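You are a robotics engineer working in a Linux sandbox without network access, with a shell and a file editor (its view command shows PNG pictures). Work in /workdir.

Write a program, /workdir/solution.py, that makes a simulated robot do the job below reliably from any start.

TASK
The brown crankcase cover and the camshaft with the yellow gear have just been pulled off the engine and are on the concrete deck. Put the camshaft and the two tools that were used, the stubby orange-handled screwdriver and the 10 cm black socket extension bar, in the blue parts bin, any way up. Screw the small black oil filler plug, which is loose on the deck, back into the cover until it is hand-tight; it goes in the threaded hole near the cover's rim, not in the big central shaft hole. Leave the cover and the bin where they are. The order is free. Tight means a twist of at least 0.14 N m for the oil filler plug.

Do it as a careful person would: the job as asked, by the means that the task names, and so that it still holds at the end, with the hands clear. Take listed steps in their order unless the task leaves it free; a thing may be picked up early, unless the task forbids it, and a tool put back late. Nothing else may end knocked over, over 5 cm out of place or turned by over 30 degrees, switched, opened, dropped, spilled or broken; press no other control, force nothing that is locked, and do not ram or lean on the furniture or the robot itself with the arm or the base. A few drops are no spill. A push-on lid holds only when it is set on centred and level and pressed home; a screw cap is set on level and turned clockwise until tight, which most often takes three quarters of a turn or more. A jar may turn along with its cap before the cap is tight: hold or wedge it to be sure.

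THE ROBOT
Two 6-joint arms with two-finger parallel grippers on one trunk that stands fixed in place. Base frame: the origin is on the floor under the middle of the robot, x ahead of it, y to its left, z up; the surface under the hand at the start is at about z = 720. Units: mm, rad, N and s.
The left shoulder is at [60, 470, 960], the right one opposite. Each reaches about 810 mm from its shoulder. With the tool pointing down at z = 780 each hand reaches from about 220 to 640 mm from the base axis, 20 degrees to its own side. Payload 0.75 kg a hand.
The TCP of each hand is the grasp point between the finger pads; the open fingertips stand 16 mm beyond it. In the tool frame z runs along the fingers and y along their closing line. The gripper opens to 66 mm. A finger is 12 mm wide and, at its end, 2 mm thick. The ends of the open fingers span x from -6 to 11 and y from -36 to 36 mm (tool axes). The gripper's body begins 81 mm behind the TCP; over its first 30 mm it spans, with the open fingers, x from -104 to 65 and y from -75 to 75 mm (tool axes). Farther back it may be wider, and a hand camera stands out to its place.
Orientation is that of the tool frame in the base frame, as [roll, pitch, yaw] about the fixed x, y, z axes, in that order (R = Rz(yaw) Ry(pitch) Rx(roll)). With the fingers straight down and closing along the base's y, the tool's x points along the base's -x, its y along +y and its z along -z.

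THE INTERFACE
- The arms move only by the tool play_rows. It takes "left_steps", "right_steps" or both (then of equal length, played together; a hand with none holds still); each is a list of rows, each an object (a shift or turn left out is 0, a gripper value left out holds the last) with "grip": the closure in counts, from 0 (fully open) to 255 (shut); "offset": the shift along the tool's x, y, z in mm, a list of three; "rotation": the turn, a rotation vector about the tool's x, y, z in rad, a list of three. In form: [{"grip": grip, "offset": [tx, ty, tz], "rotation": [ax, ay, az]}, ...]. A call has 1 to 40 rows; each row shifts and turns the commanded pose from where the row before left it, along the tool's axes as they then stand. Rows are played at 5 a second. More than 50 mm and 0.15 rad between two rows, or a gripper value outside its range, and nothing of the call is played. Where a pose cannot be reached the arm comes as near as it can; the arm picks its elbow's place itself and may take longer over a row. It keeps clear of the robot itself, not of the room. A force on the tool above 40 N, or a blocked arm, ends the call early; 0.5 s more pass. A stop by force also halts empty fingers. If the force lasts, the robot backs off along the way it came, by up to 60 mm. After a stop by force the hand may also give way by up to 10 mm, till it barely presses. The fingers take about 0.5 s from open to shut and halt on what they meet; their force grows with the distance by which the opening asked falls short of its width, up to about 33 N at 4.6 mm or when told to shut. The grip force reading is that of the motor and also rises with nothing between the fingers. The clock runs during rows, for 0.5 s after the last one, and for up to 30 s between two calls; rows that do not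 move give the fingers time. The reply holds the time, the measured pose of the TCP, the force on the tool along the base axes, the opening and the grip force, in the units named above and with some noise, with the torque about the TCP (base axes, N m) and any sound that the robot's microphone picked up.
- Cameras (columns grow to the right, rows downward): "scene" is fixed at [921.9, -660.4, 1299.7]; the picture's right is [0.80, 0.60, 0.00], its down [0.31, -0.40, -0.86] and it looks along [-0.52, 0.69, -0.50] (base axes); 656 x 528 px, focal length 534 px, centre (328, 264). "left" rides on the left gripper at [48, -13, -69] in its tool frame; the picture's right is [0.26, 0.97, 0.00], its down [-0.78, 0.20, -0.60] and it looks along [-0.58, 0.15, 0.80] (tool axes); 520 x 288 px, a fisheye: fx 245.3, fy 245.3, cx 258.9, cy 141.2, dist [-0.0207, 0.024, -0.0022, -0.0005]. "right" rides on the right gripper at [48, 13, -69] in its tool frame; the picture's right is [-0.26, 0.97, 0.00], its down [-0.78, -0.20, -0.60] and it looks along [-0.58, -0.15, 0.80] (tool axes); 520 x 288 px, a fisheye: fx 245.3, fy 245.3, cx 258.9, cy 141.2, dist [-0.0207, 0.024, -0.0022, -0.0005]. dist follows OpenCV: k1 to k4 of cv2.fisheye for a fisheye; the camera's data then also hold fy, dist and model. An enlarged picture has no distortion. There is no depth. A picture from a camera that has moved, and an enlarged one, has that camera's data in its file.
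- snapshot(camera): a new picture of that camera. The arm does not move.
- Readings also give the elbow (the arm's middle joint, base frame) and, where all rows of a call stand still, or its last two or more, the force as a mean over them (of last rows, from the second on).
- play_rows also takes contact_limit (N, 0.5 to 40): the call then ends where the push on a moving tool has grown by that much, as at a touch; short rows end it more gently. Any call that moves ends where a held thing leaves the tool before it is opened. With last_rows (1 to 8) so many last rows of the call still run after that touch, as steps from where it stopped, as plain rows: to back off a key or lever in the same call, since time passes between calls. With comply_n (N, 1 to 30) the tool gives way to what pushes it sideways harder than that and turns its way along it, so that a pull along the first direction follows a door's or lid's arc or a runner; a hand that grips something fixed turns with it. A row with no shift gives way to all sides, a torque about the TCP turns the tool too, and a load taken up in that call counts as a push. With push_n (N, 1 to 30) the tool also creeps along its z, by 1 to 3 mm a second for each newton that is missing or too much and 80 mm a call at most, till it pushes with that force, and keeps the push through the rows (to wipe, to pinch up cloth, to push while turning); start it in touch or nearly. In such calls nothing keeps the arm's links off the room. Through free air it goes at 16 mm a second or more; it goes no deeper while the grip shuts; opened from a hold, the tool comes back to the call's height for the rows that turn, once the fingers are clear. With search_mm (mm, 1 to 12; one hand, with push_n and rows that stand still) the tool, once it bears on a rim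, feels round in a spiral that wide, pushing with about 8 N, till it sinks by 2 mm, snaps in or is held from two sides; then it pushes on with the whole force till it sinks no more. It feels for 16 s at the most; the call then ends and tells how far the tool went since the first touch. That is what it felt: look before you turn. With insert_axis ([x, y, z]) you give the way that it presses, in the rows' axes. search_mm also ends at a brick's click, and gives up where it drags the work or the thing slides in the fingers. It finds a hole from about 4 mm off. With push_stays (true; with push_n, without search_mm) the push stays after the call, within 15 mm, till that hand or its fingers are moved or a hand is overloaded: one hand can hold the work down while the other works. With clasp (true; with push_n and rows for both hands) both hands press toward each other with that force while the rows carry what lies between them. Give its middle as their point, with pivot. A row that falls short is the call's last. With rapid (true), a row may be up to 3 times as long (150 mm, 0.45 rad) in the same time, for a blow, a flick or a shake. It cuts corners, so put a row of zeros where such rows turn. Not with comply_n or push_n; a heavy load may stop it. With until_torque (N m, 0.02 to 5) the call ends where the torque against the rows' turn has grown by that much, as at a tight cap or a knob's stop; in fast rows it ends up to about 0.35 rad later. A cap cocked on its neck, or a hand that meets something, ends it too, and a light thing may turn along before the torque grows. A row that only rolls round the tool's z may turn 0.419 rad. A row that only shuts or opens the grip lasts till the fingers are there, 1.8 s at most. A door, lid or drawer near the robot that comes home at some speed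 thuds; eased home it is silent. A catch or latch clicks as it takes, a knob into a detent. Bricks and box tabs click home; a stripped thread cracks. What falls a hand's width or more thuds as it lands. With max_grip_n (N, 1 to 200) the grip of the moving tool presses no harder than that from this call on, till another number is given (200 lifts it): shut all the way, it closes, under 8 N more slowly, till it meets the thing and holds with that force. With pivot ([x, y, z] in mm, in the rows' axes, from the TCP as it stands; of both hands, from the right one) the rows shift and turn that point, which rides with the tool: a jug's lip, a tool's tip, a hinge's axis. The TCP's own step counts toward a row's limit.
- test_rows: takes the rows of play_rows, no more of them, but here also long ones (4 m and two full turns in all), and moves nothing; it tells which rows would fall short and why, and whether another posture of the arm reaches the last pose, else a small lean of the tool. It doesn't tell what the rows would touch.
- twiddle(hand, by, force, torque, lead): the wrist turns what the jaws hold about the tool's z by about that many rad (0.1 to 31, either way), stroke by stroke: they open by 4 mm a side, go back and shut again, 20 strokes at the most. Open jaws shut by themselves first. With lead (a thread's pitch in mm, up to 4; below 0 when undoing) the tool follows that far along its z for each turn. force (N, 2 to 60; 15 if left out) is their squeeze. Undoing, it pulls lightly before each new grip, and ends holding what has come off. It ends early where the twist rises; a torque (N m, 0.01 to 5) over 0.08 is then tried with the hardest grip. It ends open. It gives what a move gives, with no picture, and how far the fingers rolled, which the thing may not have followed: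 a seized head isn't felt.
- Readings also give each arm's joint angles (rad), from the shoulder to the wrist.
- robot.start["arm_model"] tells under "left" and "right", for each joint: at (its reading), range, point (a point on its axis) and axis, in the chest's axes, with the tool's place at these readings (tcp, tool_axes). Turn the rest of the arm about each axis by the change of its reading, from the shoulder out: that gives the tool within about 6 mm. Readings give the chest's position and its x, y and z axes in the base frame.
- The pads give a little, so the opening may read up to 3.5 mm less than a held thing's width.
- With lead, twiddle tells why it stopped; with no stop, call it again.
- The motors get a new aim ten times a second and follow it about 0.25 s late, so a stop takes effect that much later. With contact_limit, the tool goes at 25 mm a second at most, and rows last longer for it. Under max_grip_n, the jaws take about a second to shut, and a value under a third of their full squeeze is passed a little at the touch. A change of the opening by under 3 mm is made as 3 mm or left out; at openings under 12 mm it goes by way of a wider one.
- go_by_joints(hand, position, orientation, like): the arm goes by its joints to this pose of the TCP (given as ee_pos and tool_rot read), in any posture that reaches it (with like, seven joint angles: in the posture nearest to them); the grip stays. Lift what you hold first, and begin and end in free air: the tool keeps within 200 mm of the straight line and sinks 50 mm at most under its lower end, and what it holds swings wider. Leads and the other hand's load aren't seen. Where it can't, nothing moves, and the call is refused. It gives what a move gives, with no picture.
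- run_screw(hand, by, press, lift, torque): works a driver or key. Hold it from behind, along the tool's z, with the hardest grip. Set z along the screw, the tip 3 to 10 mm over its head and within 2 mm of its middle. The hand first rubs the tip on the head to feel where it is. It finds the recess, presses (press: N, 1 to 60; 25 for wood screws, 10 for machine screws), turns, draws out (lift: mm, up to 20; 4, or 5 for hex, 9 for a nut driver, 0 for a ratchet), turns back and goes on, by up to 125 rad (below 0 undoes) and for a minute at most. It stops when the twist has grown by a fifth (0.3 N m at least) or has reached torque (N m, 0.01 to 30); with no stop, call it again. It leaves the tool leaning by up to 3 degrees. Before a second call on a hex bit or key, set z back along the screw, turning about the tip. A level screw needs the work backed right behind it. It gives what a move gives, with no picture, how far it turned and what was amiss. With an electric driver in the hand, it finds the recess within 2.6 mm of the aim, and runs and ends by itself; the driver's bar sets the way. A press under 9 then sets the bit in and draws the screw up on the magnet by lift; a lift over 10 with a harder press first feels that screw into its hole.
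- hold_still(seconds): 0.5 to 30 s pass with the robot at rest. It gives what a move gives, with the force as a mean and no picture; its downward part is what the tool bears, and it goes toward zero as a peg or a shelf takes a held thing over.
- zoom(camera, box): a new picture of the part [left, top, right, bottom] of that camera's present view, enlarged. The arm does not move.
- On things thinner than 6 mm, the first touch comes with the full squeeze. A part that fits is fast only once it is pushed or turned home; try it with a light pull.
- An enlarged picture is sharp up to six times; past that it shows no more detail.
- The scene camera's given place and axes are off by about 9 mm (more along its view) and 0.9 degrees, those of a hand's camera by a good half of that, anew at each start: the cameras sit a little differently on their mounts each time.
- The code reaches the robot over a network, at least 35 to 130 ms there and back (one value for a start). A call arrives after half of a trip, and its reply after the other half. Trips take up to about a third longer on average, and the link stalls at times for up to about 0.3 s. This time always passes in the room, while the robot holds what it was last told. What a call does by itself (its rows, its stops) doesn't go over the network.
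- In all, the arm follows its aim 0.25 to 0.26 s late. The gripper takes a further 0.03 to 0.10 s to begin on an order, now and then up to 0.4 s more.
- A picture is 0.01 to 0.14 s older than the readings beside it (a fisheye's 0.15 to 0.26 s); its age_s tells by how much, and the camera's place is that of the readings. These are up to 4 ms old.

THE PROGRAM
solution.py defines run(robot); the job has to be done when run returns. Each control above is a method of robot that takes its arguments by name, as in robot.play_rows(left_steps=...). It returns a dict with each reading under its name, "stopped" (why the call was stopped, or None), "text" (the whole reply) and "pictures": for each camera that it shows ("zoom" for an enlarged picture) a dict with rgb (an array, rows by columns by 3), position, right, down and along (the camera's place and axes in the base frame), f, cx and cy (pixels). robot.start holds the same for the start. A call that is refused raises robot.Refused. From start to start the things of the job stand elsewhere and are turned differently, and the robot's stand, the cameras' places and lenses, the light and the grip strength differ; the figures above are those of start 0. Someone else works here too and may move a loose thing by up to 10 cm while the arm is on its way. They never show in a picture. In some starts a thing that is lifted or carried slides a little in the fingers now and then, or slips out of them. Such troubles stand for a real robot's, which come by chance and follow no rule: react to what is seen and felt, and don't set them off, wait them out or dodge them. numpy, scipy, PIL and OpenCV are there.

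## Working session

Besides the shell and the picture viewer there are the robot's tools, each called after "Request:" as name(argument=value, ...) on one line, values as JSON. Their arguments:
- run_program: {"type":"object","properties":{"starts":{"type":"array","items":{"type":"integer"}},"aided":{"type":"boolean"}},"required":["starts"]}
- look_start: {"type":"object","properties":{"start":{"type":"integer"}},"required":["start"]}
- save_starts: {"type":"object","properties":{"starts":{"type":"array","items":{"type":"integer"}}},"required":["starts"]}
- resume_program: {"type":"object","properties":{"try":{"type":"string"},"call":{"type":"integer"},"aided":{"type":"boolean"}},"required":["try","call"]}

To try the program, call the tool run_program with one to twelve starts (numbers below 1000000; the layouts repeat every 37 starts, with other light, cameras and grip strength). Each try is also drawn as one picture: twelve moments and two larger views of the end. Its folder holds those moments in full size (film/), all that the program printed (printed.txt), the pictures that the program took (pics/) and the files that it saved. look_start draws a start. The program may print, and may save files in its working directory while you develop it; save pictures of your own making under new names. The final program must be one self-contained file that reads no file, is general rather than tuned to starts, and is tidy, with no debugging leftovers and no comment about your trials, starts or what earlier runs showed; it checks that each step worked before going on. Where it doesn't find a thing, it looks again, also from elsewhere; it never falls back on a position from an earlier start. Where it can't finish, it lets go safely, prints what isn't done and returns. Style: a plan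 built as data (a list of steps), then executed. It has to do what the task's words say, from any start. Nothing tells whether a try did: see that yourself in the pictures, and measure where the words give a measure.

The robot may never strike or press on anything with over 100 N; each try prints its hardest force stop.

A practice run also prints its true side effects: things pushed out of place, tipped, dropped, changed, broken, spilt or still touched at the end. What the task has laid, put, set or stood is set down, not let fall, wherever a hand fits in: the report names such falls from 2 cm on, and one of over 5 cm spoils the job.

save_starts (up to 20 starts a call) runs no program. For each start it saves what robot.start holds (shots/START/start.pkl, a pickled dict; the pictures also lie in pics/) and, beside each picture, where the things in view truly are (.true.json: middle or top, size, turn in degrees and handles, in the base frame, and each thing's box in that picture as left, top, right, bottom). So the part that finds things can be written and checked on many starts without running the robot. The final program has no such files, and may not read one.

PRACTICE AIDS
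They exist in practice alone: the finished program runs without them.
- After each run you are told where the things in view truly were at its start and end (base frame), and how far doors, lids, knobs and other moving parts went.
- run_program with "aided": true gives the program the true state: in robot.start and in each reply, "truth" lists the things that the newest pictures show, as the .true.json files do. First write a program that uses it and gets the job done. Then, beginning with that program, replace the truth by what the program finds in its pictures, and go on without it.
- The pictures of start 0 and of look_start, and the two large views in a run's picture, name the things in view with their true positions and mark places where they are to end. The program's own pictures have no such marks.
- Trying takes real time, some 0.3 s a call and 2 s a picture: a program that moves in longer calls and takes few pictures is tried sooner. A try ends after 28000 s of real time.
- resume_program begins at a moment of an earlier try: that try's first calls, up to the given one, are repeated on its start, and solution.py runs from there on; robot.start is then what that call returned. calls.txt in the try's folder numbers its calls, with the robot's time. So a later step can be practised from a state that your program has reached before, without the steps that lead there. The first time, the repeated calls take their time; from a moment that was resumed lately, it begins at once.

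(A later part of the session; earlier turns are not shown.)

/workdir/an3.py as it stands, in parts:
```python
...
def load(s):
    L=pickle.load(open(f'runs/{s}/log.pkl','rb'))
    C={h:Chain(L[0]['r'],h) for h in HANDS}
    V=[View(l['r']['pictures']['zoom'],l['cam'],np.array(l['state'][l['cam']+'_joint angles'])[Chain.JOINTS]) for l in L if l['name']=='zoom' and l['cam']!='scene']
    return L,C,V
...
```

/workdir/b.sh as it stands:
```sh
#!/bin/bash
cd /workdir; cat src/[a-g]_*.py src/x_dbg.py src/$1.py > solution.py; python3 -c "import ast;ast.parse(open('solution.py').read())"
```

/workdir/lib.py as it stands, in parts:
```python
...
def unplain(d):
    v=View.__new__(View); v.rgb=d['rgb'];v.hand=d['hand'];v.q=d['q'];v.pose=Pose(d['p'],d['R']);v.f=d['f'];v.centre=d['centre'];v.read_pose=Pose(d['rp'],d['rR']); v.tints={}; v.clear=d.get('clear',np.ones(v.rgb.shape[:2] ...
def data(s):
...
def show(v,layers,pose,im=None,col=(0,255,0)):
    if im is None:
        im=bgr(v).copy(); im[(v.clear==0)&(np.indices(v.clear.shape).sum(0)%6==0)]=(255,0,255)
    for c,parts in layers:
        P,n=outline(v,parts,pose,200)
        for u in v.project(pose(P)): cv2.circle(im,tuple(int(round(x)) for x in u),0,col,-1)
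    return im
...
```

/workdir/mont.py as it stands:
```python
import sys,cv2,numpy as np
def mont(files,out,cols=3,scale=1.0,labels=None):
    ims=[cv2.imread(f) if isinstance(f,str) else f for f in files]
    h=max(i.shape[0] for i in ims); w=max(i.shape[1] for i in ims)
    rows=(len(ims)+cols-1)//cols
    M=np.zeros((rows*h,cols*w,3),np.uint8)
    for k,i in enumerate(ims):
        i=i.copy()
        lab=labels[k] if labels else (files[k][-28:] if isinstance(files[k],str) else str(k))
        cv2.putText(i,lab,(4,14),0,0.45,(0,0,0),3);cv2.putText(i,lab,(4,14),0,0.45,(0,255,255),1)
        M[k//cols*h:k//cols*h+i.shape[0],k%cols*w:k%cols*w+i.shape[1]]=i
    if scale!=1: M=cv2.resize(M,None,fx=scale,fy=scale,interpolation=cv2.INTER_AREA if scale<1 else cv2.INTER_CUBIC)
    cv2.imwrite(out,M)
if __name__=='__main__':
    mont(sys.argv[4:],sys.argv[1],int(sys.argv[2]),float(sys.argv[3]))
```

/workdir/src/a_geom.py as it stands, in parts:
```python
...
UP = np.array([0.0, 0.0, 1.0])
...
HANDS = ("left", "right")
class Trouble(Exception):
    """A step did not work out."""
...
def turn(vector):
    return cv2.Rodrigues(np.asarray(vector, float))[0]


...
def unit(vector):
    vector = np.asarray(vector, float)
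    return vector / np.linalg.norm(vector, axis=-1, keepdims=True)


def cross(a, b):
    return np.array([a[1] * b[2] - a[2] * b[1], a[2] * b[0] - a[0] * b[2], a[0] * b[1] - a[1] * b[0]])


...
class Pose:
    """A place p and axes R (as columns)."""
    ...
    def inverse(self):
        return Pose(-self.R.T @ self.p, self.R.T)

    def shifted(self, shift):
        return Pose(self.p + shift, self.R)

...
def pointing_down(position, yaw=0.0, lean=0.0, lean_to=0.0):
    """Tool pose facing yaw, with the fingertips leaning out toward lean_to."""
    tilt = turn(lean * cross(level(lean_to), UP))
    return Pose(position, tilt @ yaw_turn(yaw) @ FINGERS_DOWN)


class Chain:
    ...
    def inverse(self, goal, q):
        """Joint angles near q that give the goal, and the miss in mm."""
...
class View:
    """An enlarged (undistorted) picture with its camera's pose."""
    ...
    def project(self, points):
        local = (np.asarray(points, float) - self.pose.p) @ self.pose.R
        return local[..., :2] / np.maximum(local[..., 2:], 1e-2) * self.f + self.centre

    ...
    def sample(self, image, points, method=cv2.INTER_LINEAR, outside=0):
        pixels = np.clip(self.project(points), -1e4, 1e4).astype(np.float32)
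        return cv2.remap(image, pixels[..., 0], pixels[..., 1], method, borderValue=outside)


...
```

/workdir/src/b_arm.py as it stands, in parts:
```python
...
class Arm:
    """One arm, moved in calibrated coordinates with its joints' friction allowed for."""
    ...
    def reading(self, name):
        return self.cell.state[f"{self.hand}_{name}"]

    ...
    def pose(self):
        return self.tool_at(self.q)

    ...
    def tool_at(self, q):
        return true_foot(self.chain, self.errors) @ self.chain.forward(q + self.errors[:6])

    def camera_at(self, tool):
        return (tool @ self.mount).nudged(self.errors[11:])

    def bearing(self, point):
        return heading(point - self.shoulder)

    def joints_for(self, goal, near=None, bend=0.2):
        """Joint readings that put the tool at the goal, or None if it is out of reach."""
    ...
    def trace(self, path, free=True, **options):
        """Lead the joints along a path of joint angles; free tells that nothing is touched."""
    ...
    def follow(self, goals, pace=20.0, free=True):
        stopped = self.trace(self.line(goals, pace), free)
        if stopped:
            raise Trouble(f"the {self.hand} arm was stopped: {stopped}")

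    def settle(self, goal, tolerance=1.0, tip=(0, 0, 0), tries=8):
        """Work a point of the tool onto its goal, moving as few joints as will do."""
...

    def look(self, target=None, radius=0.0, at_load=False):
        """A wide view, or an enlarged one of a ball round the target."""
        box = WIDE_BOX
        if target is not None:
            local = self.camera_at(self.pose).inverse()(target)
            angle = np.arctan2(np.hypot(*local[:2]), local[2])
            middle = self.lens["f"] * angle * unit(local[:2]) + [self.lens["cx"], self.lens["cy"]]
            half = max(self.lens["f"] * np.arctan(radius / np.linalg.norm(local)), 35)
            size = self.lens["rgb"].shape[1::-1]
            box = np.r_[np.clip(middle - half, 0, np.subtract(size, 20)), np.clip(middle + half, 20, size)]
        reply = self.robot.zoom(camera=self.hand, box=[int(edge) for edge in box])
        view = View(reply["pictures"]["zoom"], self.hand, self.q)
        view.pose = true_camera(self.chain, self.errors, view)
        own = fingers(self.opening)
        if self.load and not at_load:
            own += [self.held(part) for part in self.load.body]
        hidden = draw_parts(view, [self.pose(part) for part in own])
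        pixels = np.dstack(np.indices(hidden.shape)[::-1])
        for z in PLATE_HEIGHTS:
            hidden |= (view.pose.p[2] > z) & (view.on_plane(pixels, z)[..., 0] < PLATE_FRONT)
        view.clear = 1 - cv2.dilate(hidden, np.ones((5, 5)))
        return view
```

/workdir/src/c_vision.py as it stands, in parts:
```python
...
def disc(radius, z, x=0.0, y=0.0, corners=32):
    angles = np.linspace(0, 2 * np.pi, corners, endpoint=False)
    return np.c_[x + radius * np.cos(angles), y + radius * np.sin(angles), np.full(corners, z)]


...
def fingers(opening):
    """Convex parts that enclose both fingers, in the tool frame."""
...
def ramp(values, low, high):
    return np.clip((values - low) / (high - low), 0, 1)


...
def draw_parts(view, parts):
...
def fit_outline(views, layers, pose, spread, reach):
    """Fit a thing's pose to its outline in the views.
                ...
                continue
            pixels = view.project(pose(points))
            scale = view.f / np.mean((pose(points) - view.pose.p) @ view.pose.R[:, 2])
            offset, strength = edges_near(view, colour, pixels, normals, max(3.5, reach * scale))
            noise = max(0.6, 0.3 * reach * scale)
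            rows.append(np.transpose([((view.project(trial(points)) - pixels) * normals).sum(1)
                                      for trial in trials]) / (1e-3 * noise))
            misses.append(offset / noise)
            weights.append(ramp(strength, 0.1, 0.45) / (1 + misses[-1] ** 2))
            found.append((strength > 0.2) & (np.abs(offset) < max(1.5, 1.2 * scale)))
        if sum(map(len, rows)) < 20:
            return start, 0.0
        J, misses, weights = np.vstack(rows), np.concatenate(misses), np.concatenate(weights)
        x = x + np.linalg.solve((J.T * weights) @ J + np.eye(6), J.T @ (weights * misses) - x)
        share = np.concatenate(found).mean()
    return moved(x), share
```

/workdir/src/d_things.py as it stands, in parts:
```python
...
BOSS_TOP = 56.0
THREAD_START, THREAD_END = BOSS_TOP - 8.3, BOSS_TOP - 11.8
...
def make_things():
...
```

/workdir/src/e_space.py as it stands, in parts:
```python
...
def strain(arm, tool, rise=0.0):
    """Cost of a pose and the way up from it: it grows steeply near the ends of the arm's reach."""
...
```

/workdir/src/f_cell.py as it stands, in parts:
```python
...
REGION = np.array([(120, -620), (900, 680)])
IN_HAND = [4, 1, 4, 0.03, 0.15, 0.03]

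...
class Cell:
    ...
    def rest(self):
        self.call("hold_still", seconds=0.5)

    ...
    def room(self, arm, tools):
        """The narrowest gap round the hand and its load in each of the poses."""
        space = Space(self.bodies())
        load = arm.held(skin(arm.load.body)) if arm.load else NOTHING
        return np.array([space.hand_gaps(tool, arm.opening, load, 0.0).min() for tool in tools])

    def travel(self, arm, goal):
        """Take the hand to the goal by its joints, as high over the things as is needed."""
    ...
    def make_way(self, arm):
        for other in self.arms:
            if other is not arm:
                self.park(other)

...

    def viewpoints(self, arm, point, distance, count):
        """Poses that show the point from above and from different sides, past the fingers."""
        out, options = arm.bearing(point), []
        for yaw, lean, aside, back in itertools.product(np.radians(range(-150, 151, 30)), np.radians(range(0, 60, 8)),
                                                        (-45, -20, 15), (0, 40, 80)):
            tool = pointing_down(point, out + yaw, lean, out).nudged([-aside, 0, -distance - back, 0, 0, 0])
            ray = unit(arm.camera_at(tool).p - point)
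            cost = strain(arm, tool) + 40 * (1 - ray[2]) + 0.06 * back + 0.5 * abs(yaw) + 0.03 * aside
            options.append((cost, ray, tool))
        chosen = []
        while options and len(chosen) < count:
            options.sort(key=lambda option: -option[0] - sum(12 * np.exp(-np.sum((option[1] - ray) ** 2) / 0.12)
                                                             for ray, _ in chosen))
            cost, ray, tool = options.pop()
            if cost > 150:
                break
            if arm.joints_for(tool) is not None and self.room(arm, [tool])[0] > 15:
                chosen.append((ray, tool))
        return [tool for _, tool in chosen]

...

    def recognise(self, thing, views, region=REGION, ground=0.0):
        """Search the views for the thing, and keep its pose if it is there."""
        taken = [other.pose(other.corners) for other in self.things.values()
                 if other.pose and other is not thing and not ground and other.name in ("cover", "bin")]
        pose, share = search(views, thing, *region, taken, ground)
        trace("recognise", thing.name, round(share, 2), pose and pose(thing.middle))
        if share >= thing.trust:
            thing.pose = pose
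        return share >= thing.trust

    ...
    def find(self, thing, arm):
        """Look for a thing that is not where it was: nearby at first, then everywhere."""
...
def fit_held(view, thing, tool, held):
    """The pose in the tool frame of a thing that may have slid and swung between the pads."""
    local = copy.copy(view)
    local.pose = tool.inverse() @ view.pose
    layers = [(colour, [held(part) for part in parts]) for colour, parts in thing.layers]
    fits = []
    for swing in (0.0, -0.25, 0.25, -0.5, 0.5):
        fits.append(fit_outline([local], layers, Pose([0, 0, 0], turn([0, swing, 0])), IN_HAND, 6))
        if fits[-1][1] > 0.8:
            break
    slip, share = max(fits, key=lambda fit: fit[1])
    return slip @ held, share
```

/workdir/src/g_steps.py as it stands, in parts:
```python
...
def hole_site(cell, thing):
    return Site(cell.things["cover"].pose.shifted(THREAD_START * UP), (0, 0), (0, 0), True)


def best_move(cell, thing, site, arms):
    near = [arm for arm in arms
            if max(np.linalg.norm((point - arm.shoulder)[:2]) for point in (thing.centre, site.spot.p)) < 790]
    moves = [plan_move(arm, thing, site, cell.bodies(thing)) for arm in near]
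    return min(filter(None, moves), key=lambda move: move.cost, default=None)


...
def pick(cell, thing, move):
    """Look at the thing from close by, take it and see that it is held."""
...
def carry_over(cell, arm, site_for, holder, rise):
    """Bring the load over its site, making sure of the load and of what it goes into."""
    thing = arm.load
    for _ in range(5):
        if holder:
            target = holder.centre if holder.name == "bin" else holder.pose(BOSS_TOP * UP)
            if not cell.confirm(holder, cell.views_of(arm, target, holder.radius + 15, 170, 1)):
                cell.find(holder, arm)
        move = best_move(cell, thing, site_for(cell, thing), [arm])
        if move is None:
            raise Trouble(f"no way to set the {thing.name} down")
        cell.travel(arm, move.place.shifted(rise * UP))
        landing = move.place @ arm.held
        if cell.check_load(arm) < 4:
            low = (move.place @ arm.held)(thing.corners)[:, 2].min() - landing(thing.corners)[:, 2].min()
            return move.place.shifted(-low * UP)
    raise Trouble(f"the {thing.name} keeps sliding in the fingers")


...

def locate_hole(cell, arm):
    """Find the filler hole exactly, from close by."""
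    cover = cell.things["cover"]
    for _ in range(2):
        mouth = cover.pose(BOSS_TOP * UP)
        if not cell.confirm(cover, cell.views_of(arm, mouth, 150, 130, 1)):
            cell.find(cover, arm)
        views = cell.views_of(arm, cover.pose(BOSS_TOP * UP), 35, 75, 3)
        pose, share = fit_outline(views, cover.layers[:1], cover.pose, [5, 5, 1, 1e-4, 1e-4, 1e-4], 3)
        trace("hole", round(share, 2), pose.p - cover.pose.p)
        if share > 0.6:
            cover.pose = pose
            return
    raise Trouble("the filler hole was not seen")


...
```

Request:
run_program(starts=[14,6,1], aided=true)

```text
start 14: the program ran to its end; ended at 203 s after 121 calls; force stops 0; side effects: oil plug tipped; oil plug is still touched; picture: runs/012_start14/film.png
truly, at the start (base frame, mm): camshaft middle [351.0, 253.0, 793.0], turned -14.0 degrees; parts bin top [646.0, 289.0, 724.0], turned 159.0 degrees; stubby screwdriver middle [370.0, 441.0, 734.0], turned 55.0 degrees; parts bin middle [646.0, 289.0, 782.0], turned 159.0 degrees; extension bar middle [340.0, 40.0, 729.0], turned -109.0 degrees; crankcase cover middle [567.0, -49.0, 748.0], turned 161.0 degrees; oil filler plug middle [650.0, -240.0, 738.0], turned 0.0 degrees
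truly, at the end (base frame, mm): camshaft middle [351.0, 253.0, 793.0], turned -14.0 degrees; parts bin top [646.0, 289.0, 724.0], turned 159.0 degrees; stubby screwdriver middle [370.0, 441.0, 734.0], turned 55.0 degrees; parts bin middle [646.0, 289.0, 782.0], turned 159.0 degrees; extension bar middle [340.0, 40.0, 729.0], turned -109.0 degrees; crankcase cover middle [567.0, -49.0, 748.0], turned 161.0 degrees; oil filler plug middle [611.0, -10.0, 836.0], turned -36.0 degrees; plaster flake middle [454.0, 659.0, 721.0], turned -40.0 degrees
  [45 38s] recognise cover 0.93 [571.1 -58.3 748.8]
  [45 38s] recognise bin 0.93 [641.6 287.9 782. ]
  [45 38s] recognise camshaft 0.88 [345.3 252.  792.5]
  [45 38s] recognise screwdriver 0.84 [365.5 440.1 732.9]
  [45 38s] recognise bar 0.95 [336.3  35.3 726.7]
  [45 38s] recognise plug 1.0 [ 644.1 -240.9  738.3]
  [45 38s] CHECKPOINT survey
  [50 79s] confirm plug 0.94 0.3 0.0
  [53 83s] at grasp [ 0.9 -0.4  1. ] lean 45.72525063149894
  [57 86s] held plug 1.0 slid 1.3 w 5.8 [23.8 -0.3 28.3]
  [60 93s] confirm cover 0.0 0.0 0.0
  [69 111s] recognise cover 0.19 [551.9 -29.3 747.9]
  [96 138s] recognise cover 0.98 [570.  -58.2 748.9]
  [107 175s] hole 0.0 [0. 0. 0.]
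  [110 178s] confirm cover 1.0 2.2 0.0
  [121 203s] hole 0.0 [0. 0. 0.]
Traceback (most recent call last):
  File "solution.py", line 1333, in run
    arm=insert_plug(cell); tr(cell,'oil filler plug'); cell.check_load(arm); tr(cell,'oil filler plug','crankcase cover'); checkpoint(cell,'in')
  File "solution.py", line 1276, in insert_plug
    locate_hole(cell, arm)
    ~~~~~~~~~~~^^^^^^^^^^^
  File "solution.py", line 1266, in locate_hole
    raise Trouble("the filler hole was not seen")
<run_path>.Trouble: the filler hole was not seen

start 6: the program ran to its end; ended at 266 s after 159 calls; force stops 0; side effects: oil plug tipped; oil plug is still touched; picture: runs/012_start6/film.png
truly, at the start (base frame, mm): camshaft middle [363.0, 396.0, 793.0], turned 123.0 degrees; parts bin top [625.0, 372.0, 724.0], turned 26.0 degrees; stubby screwdriver middle [245.0, 407.0, 734.0], turned -50.0 degrees; parts bin middle [625.0, 372.0, 782.0], turned 26.0 degrees; extension bar middle [272.0, 147.0, 729.0], turned -17.0 degrees; crankcase cover middle [542.0, -5.0, 748.0], turned 117.0 degrees; oil filler plug middle [550.0, -190.0, 738.0], turned 0.0 degrees
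truly, at the end (base frame, mm): camshaft middle [363.0, 396.0, 793.0], turned 123.0 degrees; parts bin top [625.0, 372.0, 724.0], turned 26.0 degrees; stubby screwdriver middle [245.0, 407.0, 734.0], turned -50.0 degrees; parts bin middle [625.0, 372.0, 782.0], turned 26.0 degrees; extension bar middle [272.0, 147.0, 729.0], turned -17.0 degrees; crankcase cover middle [542.0, -5.0, 748.0], turned 117.0 degrees; oil filler plug middle [577.0, -25.0, 840.0], turned -58.0 degrees; cover bolt middle [761.0, -410.0, 916.0], turned 85.0 degrees
  [45 40s] recognise cover 0.91 [543.8 -18.9 748.9]
  [45 40s] recognise bin 0.95 [626.7 371.8 782.6]
  [45 40s] recognise camshaft 0.81 [363.3 396.8 791.7]
  [45 40s] recognise screwdriver 0.83 [245.5 408.2 733.4]
  [45 40s] recognise bar 0.88 [276.  149.6 726.7]
  [45 40s] recognise plug 0.98 [ 549.3 -190.1  738.8]
  [45 40s] CHECKPOINT survey
  [50 79s] confirm plug 0.95 0.3 0.04
  [53 83s] at grasp [-0.1 -0.7 -0.3] lean 32.86810382797073
  [57 87s] held plug 1.0 slid 0.7 w 5.9 [17.7  0.5 32.9]
  [60 94s] confirm cover 0.51 2.0 0.02
  [70 114s] recognise cover 0.21 [513.9  -2.8 748. ]
  [97 140s] recognise cover 0.8 [543.3 -17.7 749.7]
  [108 176s] hole 0.0 [0. 0. 0.]
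  [111 180s] confirm cover 0.53 1.3 0.01
  [121 200s] recognise cover 0.2 [577.5  55.3 748.3]
  [148 227s] recognise cover 0.8 [543.  -17.6 749.7]
  [159 266s] hole 0.0 [0. 0. 0.]
Traceback (most recent call last):
  File "solution.py", line 1333, in run
    arm=insert_plug(cell); tr(cell,'oil filler plug'); cell.check_load(arm); tr(cell,'oil filler plug','crankcase cover'); checkpoint(cell,'in')
  File "solution.py", line 1276, in insert_plug
    locate_hole(cell, arm)
    ~~~~~~~~~~~^^^^^^^^^^^
  File "solution.py", line 1266, in locate_hole
    raise Trouble("the filler hole was not seen")
<run_path>.Trouble: the filler hole was not seen

start 1: the program ran to its end; ended at 177 s after 108 calls; force stops 0; side effects: oil plug is still touched; picture: runs/012_start1/film.png
truly, at the start (base frame, mm): camshaft middle [260.0, 213.0, 793.0], turned -158.0 degrees; parts bin top [559.0, 164.0, 724.0], turned 67.0 degrees; stubby screwdriver middle [371.0, 215.0, 734.0], turned 97.0 degrees; parts bin middle [559.0, 164.0, 782.0], turned 67.0 degrees; extension bar middle [260.0, -9.0, 729.0], turned -66.0 degrees; crankcase cover middle [448.0, -145.0, 748.0], turned 178.0 degrees
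truly, at the end (base frame, mm): camshaft middle [260.0, 213.0, 793.0], turned -158.0 degrees; parts bin top [559.0, 164.0, 724.0], turned 67.0 degrees; stubby screwdriver middle [371.0, 215.0, 734.0], turned 97.0 degrees; parts bin middle [559.0, 164.0, 782.0], turned 67.0 degrees; extension bar middle [260.0, -9.0, 729.0], turned -66.0 degrees; crankcase cover middle [448.0, -145.0, 748.0], turned 178.0 degrees; oil filler plug middle [529.0, -105.0, 794.0], turned -165.0 degrees; plaster flake middle [354.0, 609.0, 721.0], turned -40.0 degrees
  [45 40s] recognise cover 0.89 [ 457.9 -149.6  749.8]
  [45 40s] recognise bin 0.81 [555.9 163.9 783.3]
  [45 40s] recognise camshaft 0.79 [258.3 212.1 794.7]
  [45 40s] recognise screwdriver 0.85 [368.5 214.2 732.5]
  [45 40s] recognise bar 0.43 [895.7  33.9 726.6]
  [70 93s] recognise bar 0.76 [261.8 -11.  726.7]
  [70 93s] recognise plug 0.99 [ 548.  -290.6  738.8]
  [70 93s] CHECKPOINT survey
  [75 114s] confirm plug 0.99 1.2 0.02
  [78 118s] at grasp [-0.5  0.7 -0.5] lean 9.483602438014389
  [82 122s] held plug 1.0 slid 2.6 w 5.9 [-2.4  1.5 35. ]
  [85 131s] confirm cover 0.97 2.7 0.01
  [94 148s] hole 1.0 [ 0.5 -1.  -0.1]
  [97 155s] held plug 0.98 slid 6.3 w 5.9 [ 0.9 -0.2 39.7]
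  [101 169s] held plug 0.9 slid 2.8 w 5.9 [-0.4 -1.2 41.4]
  [105 174s] above True [ 0.1 -0.2 -0.7] lean 11.882889827474953
  [106 176s] in [2.  0.9 8.7] [-14.3, -12.7, 15.0]
    TRUE {'name': 'oil filler plug', 'centre': [528.0, -106.0, 794.0], 'yaw': -165.0, 'tilt': 7, 'foot_top_z': [774.0, 814.0]}
  [108 177s] held plug 0.82 slid 1.8 w 5.9 [-1.3 -1.  40.2]
    TRUE {'name': 'crankcase cover', 'centre': [448.0, -145.0, 748.0], 'yaw': 178.0, 'tilt': 0, 'foot_top_z': [720.0, 776.0]}
    TRUE {'name': 'oil filler plug', 'centre': [529.0, -105.0, 794.0], 'yaw': -165.0, 'tilt': 7, 'foot_top_z': [774.0, 814.0]}
  [108 177s] CHECKPOINT in
```

```bash
cd /workdir && export OMP_NUM_THREADS=1 OPENBLAS_NUM_THREADS=1 && cat > t12.py <<'EOF'
exec(open('lib.py').read())
def cp(run,tag):
    d=pickle.load(open(f'runs/{run}/cp_{tag}.pkl','rb')); T=make_things()
    for n,(p,b) in d['things'].items(): T[n].pose=p and Pose(*p)
    return T,d
def views(run):
    D=pickle.load(open(f'runs/{run}/data.pkl','rb')); return {x['n']:unplain(x) for x in D['views']}
EOF
cat > t11.py <<'EOF'
exec(open('t12.py').read())
ims=[]
for run,ns in (('012_start14',(60,101,104,107)),('012_start6',(60,102,105,108)),('012_start1',(82,97,101,108))):
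    V=views(run); T,d=cp(run,'survey'); print(list(V)[-14:])
    for n in ns:
        n=min(V,key=lambda k:abs(k-n)); v=V[n]; im=show(v,T['cover'].layers,T['cover'].pose); ims.append(im)
        print(n,np.degrees(np.arccos(unit(v.pose.p-T['cover'].pose([0,0,56]))[2])).round())
mont(ims,'v/m.png',4,0.6)
EOF
python3 t11.py
```

```text
[78, 81, 84, 87, 90, 93, 96, 99, 103, 107, 110, 113, 117, 121]
60 20.0
99 19.0
103 24.0
107 32.0
[118, 121, 124, 127, 130, 133, 136, 139, 142, 145, 148, 151, 155, 159]
60 12.0
100 11.0
104 21.0
108 26.0
[60, 64, 65, 69, 70, 75, 82, 85, 88, 91, 94, 97, 101, 108]
82 62.0
97 13.0
101 12.0
108 15.0
```

View /workdir/v/m.png

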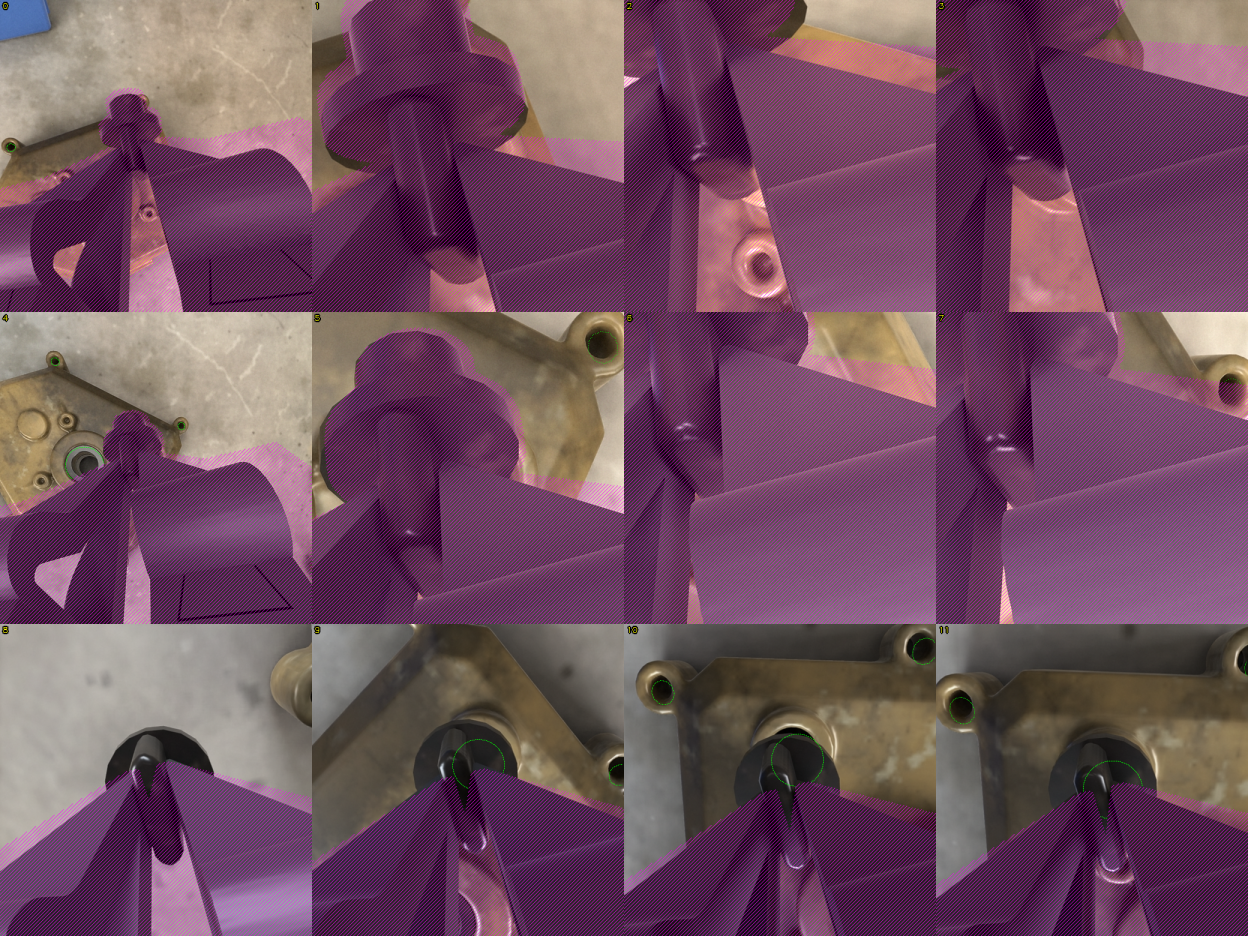

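```bash
cd /workdir && export OMP_NUM_THREADS=1 OPENBLAS_NUM_THREADS=1 && python3 - <<'EOF'
s=open('src/c_vision.py').read()
s=s.replace("weights.append(ramp(strength, 0.1, 0.45) / (1 + misses[-1] ** 2))","weights.append(min(1, 12 / len(points)) * ramp(strength, 0.1, 0.45) / (1 + misses[-1] ** 2))")
open('src/c_vision.py','w').write(s)

s=open('src/b_arm.py').read()
s=s.replace('''    def look(self, target''','''    def in_the_way(self, with_load=True):
        """The parts, in the tool frame, that block the camera's view."""
        return fingers(self.opening) + [self.held(part) for part in (self.load.body if self.load and with_load else [])]

    def visible(self, groups):
        """For each group of points in the tool frame, the share that the camera sees."""
        view = View(self.lens)
        view.pose = self.camera_at(Pose([0, 0, 0]))
        return view.sample(1 - draw_parts(view, self.in_the_way()), groups, cv2.INTER_NEAREST).mean(1)

    def look(self, target''')
s=s.replace('''        own = fingers(self.opening)
        if self.load and not at_load:
            own += [self.held(part) for part in self.load.body]
        hidden = draw_parts(view, [self.pose(part) for part in own])
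''','''        hidden = draw_parts(view, map(self.pose, self.in_the_way(not at_load)))
''')
open('src/b_arm.py','w').write(s)

s=open('src/f_cell.py').read()
a=s.index("    def viewpoints"); b=s.index("        chosen = []")
s=s[:a]+'''    def viewpoints(self, arm, point, radius, distance, count):
        """Poses that show what lies round the point from above and from different sides."""
        spots = np.array([(48 - ahead * (depth + 69), aside * (depth + 69), depth) for depth in distance + np.arange(0, 81, 40)
                          for ahead in (0.15, 0.3, 0.5) for aside in (-0.35, 0, 0.35)])
        ring = np.vstack([disc(0.8 * radius, 0), disc(0.4 * radius, 0)])
        worth = 45 * arm.visible(spots[:, None] + ring) - 0.06 * (spots[:, 2] - distance)
        out, eye, options = arm.bearing(point), arm.camera_at(Pose([0, 0, 0])).p, []
        for yaw, lean in itertools.product(np.radians(range(-150, 151, 30)), np.radians(range(0, 60, 8))):
            axes = pointing_down(point, out + yaw, lean, out).R
            for spot, gain in zip(spots, worth):
                tool, ray = Pose(point - axes @ spot, axes), unit(axes @ (eye - spot))
                options.append((strain(arm, tool) + 40 * (1 - ray[2]) + 0.5 * abs(yaw) - gain, ray, tool))
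        options = sorted(options, key=lambda option: option[0])[:500]
'''+s[b:]
a=s.index("        chosen = []"); b=s.index("    def recognise")
s=s[:a]+'''        costs, rays = (np.array([option[k] for option in options]) for k in (0, 1))
        chosen = []
        while len(chosen) < count and costs.min() < 100:
            best = np.argmin(costs)
            costs[best], (_, ray, tool) = np.inf, options[best]
            if arm.joints_for(tool) is not None and self.room(arm, [tool])[0] > 15:
                chosen.append(tool)
                costs += 12 * np.exp(-np.sum((rays - ray) ** 2, 1) / 0.12)
        return sorted(chosen, key=lambda tool: np.abs(arm.joints_for(tool) - arm.q).max())

    def views_of(self, arm, point, radius, distance, count):
        views = []
        for tool in self.viewpoints(arm, point, radius, distance, count):
            self.travel(arm, tool)
            self.rest()
            views.append(arm.look(point, radius + 15))
        return views

'''+s[b:]
a=s.index("    fits = []\n    for swing")
s=s[:a]+'''    steady, share = fit_outline([local], layers, Pose([0, 0, 0]), HELD_FAST, 2.5)
    if share < 0.85:
        slip, better = max((fit_outline([local], layers, Pose([0, 0, 0], turn([0, swing, 0])), HELD_LOOSELY, 7)
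                            for swing in (0.0, -0.25, 0.25, -0.5, 0.5)), key=lambda fit: fit[1])
        if better > share + 0.12:
            return slip @ held, better
    return steady @ held, share
'''
s=s.replace("IN_HAND = [4, 1, 4, 0.03, 0.15, 0.03]","HELD_FAST, HELD_LOOSELY = [0.8, 0.6, 0.5, 0.01, 0.015, 0.02], [4, 0.6, 4, 0.02, 0.15, 0.02]")
open('src/f_cell.py','w').write(s)

s=open('src/g_steps.py').read()
s=s.replace("cell.views_of(arm, target, holder.radius + 15, 170, 1)","cell.views_of(arm, target, holder.radius, 150, 1)")
a=s.index("def locate_hole")
s=s[:a]+'''def sight_hole(cell, arm, count):
    """Refine the cover's place by the rim of the filler hole; tells whether that was seen."""
    cover = cell.things["cover"]
    views = cell.views_of(arm, cover.pose(BOSS_TOP * UP), 16, 75, count)
    pose, share = fit_outline(views, cover.layers[:1], cover.pose, [5, 5, 1, 1e-4, 1e-4, 1e-4], 4)
    trace("hole", round(share, 2), pose.p - cover.pose.p)
    if share > 0.7:
        cover.pose = pose
    return share > 0.7


def locate_hole(cell, arm):
    cover = cell.things["cover"]
    if not sight_hole(cell, arm, 3):
        cell.find(cover, arm)
        if not sight_hole(cell, arm, 3):
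            raise Trouble("the filler hole was not seen")


def insert_plug(cell):
    plug, cover = cell.things["plug"], cell.things["cover"]
    move = best_move(cell, plug, hole_site(cell, plug), cell.arms)
    if move is None:
        raise Trouble("no way to take the plug to its hole")
    arm = move.arm
    cell.make_way(arm)
    locate_hole(cell, arm)
    pick(cell, plug, move)
    if not sight_hole(cell, arm, 1):
        locate_hole(cell, arm)
    place = carry_over(cell, arm, hole_site, None, 30)
    place = place.shifted((cover.pose.p - place(arm.held.p)) * (1, 1, 0))
    above = place.shifted((BOSS_TOP - THREAD_START + 4) * UP)
    arm.follow([above], pace=6)
    ok = arm.settle(above, 0.9, arm.held.p)
    trace("above", ok, arm.pose(arm.held.p) - above(arm.held.p), "lean", np.degrees(np.arccos(-place.R[2, 2])))
    arm.follow([place.shifted(-3 * UP)], pace=2, free=False)
    trace("in", arm.pose(arm.held.p) - place(arm.held.p), arm.reading("ft_force"))
    return arm
'''
open('src/g_steps.py','w').write(s)
EOF
./b.sh x_exp6
```

```text
(no output)
```

Request:
run_program(starts=[14,6,1], aided=true)

```text
start 14: the program ran to its end; ended at 123 s after 79 calls; force stops 0; side effects: oil plug is still touched; picture: runs/013_start14/film.png
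truly, at the start (base frame, mm): camshaft middle [351.0, 253.0, 793.0], turned -14.0 degrees; parts bin top [646.0, 289.0, 724.0], turned 159.0 degrees; stubby screwdriver middle [370.0, 441.0, 734.0], turned 55.0 degrees; parts bin middle [646.0, 289.0, 782.0], turned 159.0 degrees; extension bar middle [340.0, 40.0, 729.0], turned -109.0 degrees; crankcase cover middle [567.0, -49.0, 748.0], turned 161.0 degrees; oil filler plug middle [650.0, -240.0, 738.0], turned 0.0 degrees
truly, at the end (base frame, mm): camshaft middle [351.0, 253.0, 793.0], turned -14.0 degrees; parts bin top [646.0, 289.0, 724.0], turned 159.0 degrees; stubby screwdriver middle [370.0, 441.0, 734.0], turned 55.0 degrees; parts bin middle [646.0, 289.0, 782.0], turned 159.0 degrees; extension bar middle [340.0, 40.0, 729.0], turned -109.0 degrees; crankcase cover middle [566.0, -50.0, 748.0], turned 161.0 degrees; oil filler plug middle [653.0, -37.0, 786.0], turned 36.0 degrees; plaster flake middle [454.0, 659.0, 721.0], turned -40.0 degrees
  [45 38s] recognise cover 0.93 [571.4 -58.1 748.5]
  [45 38s] recognise bin 0.95 [641.5 287.6 782.2]
  [45 38s] recognise camshaft 0.88 [345.3 252.  792.9]
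  [45 38s] recognise screwdriver 0.84 [365.4 440.2 733.2]
  [45 38s] recognise bar 0.96 [336.4  35.  726.7]
  [45 38s] recognise plug 1.0 [ 644.4 -241.2  738.3]
  [45 38s] CHECKPOINT survey
  [55 84s] hole 1.0 [ 1.5  0.7 -0.9]
  [59 92s] confirm plug 0.97 1.1 0.01
  [62 97s] at grasp [-0.6  0.7 -0.5] lean 45.69067218676715
  [66 100s] held plug 0.98 slid 0.7 w 5.8 [21.8 -0.7 28.8]
  [69 108s] hole 1.0 [-0.1 -0.2 -0. ]
  [72 116s] held plug 1.0 slid 0.5 w 5.8 [21.5 -0.5 28.7]
  [76 120s] above True [0.4 0.  0.7] lean 45.5342658864339
  [77 122s] in [ 0.2 -0.9  0.2] [-6.8, -4.4, 8.4]
    TRUE {'name': 'oil filler plug', 'centre': [653.0, -37.0, 786.0], 'yaw': 36.0, 'tilt': 0, 'foot_top_z': [767.0, 805.0]}
  [79 123s] held plug 0.86 slid 13.0 w 5.8 [10.9 -0.4 33.8]
    TRUE {'name': 'crankcase cover', 'centre': [566.0, -50.0, 748.0], 'yaw': 161.0, 'tilt': 0, 'foot_top_z': [720.0, 776.0]}
    TRUE {'name': 'oil filler plug', 'centre': [653.0, -37.0, 786.0], 'yaw': 36.0, 'tilt': 0, 'foot_top_z': [767.0, 805.0]}
  [79 123s] CHECKPOINT in

start 6: the program ran to its end; ended at 124 s after 77 calls; force stops 0; side effects: oil plug is still touched; picture: runs/013_start6/film.png
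truly, at the start (base frame, mm): camshaft middle [363.0, 396.0, 793.0], turned 123.0 degrees; parts bin top [625.0, 372.0, 724.0], turned 26.0 degrees; stubby screwdriver middle [245.0, 407.0, 734.0], turned -50.0 degrees; parts bin middle [625.0, 372.0, 782.0], turned 26.0 degrees; extension bar middle [272.0, 147.0, 729.0], turned -17.0 degrees; crankcase cover middle [542.0, -5.0, 748.0], turned 117.0 degrees; oil filler plug middle [550.0, -190.0, 738.0], turned 0.0 degrees
truly, at the end (base frame, mm): camshaft middle [363.0, 396.0, 793.0], turned 123.0 degrees; parts bin top [625.0, 372.0, 724.0], turned 26.0 degrees; stubby screwdriver middle [245.0, 407.0, 734.0], turned -50.0 degrees; parts bin middle [625.0, 372.0, 782.0], turned 26.0 degrees; extension bar middle [272.0, 147.0, 729.0], turned -17.0 degrees; crankcase cover middle [541.0, -5.0, 748.0], turned 116.0 degrees; oil filler plug middle [613.0, -57.0, 786.0], turned 37.0 degrees; 10 mm tee wrench middle [804.0, -385.0, 729.0], turned -90.0 degrees; cover bolt middle [761.0, -410.0, 916.0], turned 85.0 degrees; plaster flake middle [354.0, 709.0, 721.0], turned -40.0 degrees
  [45 40s] recognise cover 0.9 [544.2 -18.7 748.6]
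  [45 40s] recognise bin 0.94 [626.6 371.9 782.5]
  [45 40s] recognise camshaft 0.83 [363.2 396.1 792.5]
  [45 40s] recognise screwdriver 0.84 [245.5 407.8 733.5]
  [45 40s] recognise bar 0.89 [276.  149.5 726.5]
  [45 40s] recognise plug 0.99 [ 549.5 -189.9  738.5]
  [45 40s] CHECKPOINT survey
  [55 92s] hole 0.99 [ 1.1  0.7 -1. ]
  [59 100s] confirm plug 0.96 0.4 0.03
  [62 104s] at grasp [-0.  -0.5 -0.3] lean 32.84177916796047
  [66 107s] held plug 1.0 slid 0.9 w 5.9 [17.4  0.7 33.1]
  [69 112s] hole 1.0 [ 0.1  0.1 -0. ]
  [72 118s] held plug 0.88 slid 0.4 w 5.9 [17.   0.5 32.9]
  [74 121s] above True [0.  0.1 0.7] lean 32.42893442331867
  [75 123s] in [-0.6 -0.6  0.6] [3.1, 1.8, 9.0]
    TRUE {'name': 'oil filler plug', 'centre': [613.0, -57.0, 786.0], 'yaw': 37.0, 'tilt': 0, 'foot_top_z': [767.0, 805.0]}
  [77 124s] held plug 0.93 slid 8.8 w 5.9 [ 9.6  0.4 35.3]
    TRUE {'name': 'crankcase cover', 'centre': [541.0, -5.0, 748.0], 'yaw': 116.0, 'tilt': 0, 'foot_top_z': [720.0, 776.0]}
    TRUE {'name': 'oil filler plug', 'centre': [613.0, -57.0, 786.0], 'yaw': 37.0, 'tilt': 0, 'foot_top_z': [767.0, 805.0]}
  [77 124s] CHECKPOINT in

start 1: the program ran to its end; ended at 173 s after 109 calls; force stops 0; side effects: oil plug is still touched; picture: runs/013_start1/film.png
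truly, at the start (base frame, mm): camshaft middle [260.0, 213.0, 793.0], turned -158.0 degrees; parts bin top [559.0, 164.0, 724.0], turned 67.0 degrees; stubby screwdriver middle [371.0, 215.0, 734.0], turned 97.0 degrees; parts bin middle [559.0, 164.0, 782.0], turned 67.0 degrees; extension bar middle [260.0, -9.0, 729.0], turned -66.0 degrees; crankcase cover middle [448.0, -145.0, 748.0], turned 178.0 degrees
truly, at the end (base frame, mm): camshaft middle [260.0, 213.0, 793.0], turned -158.0 degrees; parts bin top [559.0, 164.0, 724.0], turned 67.0 degrees; stubby screwdriver middle [371.0, 215.0, 734.0], turned 97.0 degrees; parts bin middle [559.0, 164.0, 782.0], turned 67.0 degrees; extension bar middle [260.0, -9.0, 729.0], turned -66.0 degrees; crankcase cover middle [448.0, -145.0, 748.0], turned 178.0 degrees; oil filler plug middle [529.0, -103.0, 794.0], turned -165.0 degrees; plaster flake middle [354.0, 609.0, 721.0], turned -40.0 degrees
  [45 40s] recognise cover 0.86 [ 458.  -149.3  749.2]
  [45 40s] recognise bin 0.78 [555.9 163.9 783.1]
  [45 40s] recognise camshaft 0.78 [258.1 211.8 793.8]
  [45 40s] recognise screwdriver 0.85 [368.4 214.3 733.3]
  [45 40s] recognise bar 0.43 [895.2  36.7 726.6]
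  [70 93s] recognise bar 0.76 [261.7 -11.  726.7]
  [70 93s] recognise plug 0.99 [ 547.7 -290.5  738.8]
  [70 93s] CHECKPOINT survey
  [80 126s] hole 0.99 [ 1.3  1.  -1.8]
  [84 134s] confirm plug 0.99 0.3 0.02
  [87 138s] at grasp [-0.1  0.3  1.4] lean 9.6648213815589
  [91 142s] held plug 1.0 slid 0.8 w 5.9 [-2.3  0.9 36.6]
  [94 148s] hole 1.0 [ 0.3  0.4 -0. ]
  [97 159s] held plug 0.92 slid 2.5 w 5.9 [-0.  -0.1 36.9]
  [106 169s] above False [ 1.6 -0.1  3.7] lean 9.433257385364238
  [107 172s] in [ 4.9  2.5 15.7] [-4.5, -4.8, 19.8]
    TRUE {'name': 'oil filler plug', 'centre': [529.0, -103.0, 794.0], 'yaw': -165.0, 'tilt': 0, 'foot_top_z': [776.0, 813.0]}
  [109 173s] held plug 0.77 slid 1.3 w 5.9 [-1.3 -0.5 36.8]
    TRUE {'name': 'crankcase cover', 'centre': [448.0, -145.0, 748.0], 'yaw': 178.0, 'tilt': 0, 'foot_top_z': [720.0, 776.0]}
    TRUE {'name': 'oil filler plug', 'centre': [529.0, -103.0, 794.0], 'yaw': -165.0, 'tilt': 0, 'foot_top_z': [776.0, 813.0]}
  [109 173s] CHECKPOINT in
```

```bash
cd /workdir && export OMP_NUM_THREADS=1 OPENBLAS_NUM_THREADS=1 && cat > t11.py <<'EOF'
exec(open('t12.py').read())
V=views('013_start1'); T,d=cp('013_start1','in')
class R: start=d['start']
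class C: robot=R; state=R.start
a=Arm(C,'right'); a.errors=d['arms'][1]['errors']
ims=[]
for n in (91,94,97,109):
    v=V[n]; tool=a.tool_at(v.q); ref=Pose([0,0,0]); 
    # re-render into a fixed virtual view in tool frame
    loc=tool.inverse()@v.pose; z=unit(np.array([0,0,15.])-loc.p); x=unit(np.cross(z,[1,0,0])); Rv=np.c_[x,np.cross(z,x),z]
    u=np.dstack(np.indices((420,420))[::-1]); dirs=np.dstack([(u-210)/900,np.ones((420,420))])@Rv.T
    im=v.sample(bgr(v),tool(loc.p+dirs*80),cv2.INTER_CUBIC); im=(255*(im/255.)**0.55).astype(np.uint8); ims.append(im)
mont(ims,'v/m.png',4,0.8)
EOF
python3 t11.py; grep -i -E "slid|slip" runs/013_start1/*.txt | head
```

```text
runs/013_start1/printed.txt:  [91 142s] held plug 1.0 slid 0.8 w 5.9 [-2.3  0.9 36.6]
runs/013_start1/printed.txt:  [97 159s] held plug 0.92 slid 2.5 w 5.9 [-0.  -0.1 36.9]
runs/013_start1/printed.txt:  [109 173s] held plug 0.77 slid 1.3 w 5.9 [-1.3 -0.5 36.8]
```

View /workdir/v/m.png

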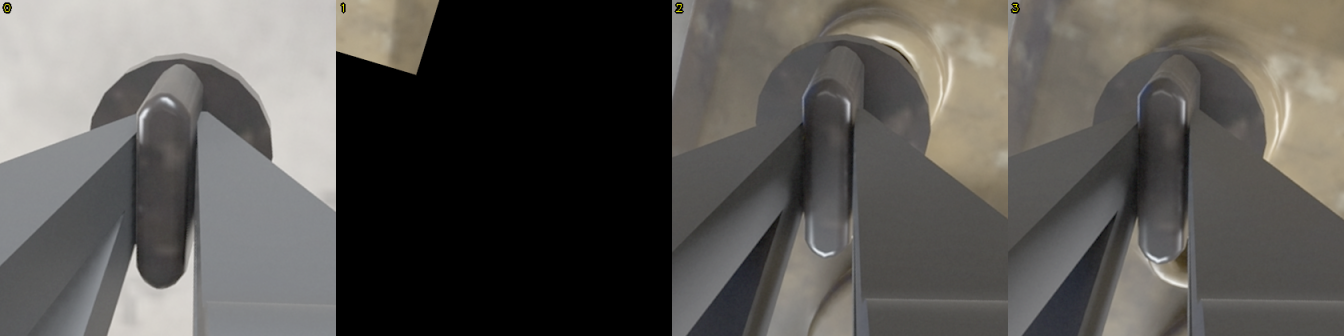

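```bash
cd /workdir && export OMP_NUM_THREADS=1 OPENBLAS_NUM_THREADS=1 && cat >> t12.py <<'EOF'
def arm_of(d,i):
    class R: start=d['start']
    class C: robot=R; state=R.start
    a=Arm(C,HANDS[i]); a.errors=d['arms'][i]['errors']; return a
def gam(im,g=0.55): return (255*(im/255.)**g).astype(np.uint8)
EOF
cat > t11.py <<'EOF'
exec(open('t12.py').read())
ims=[]
for run,tag,i,n,w in (('013_start1','in',1,91,5.9),('013_start6','in',1,66,5.9),('013_start14','in',1,72,5.8),('011_start14','bar',0,57,9.2),('011_start14','bar',0,89,26.2),('013_start1','in',1,84,40)):
    V=views(run); T,d=cp(run,tag); a=arm_of(d,i); v=V[n]; tool=a.tool_at(v.q); im=gam(bgr(v))
    for side in (1,-1):
        for pts,c in (([(8.5,16),(21,-30),(30,-46)],(0,255,0)),([(-3.5,16),(-15,-30),(-24,-46)],(0,255,255)),([(8.5,16),(-3.5,16)],(0,0,255))):
            u=v.project(tool([(x,side*w/2,z) for x,z in pts])); cv2.polylines(im,[u.round().astype(np.int32)],False,c)
    ims.append(im)
mont(ims,'v/m.png',3,0.8)
EOF
python3 t11.py
```

```text
(no output)
```

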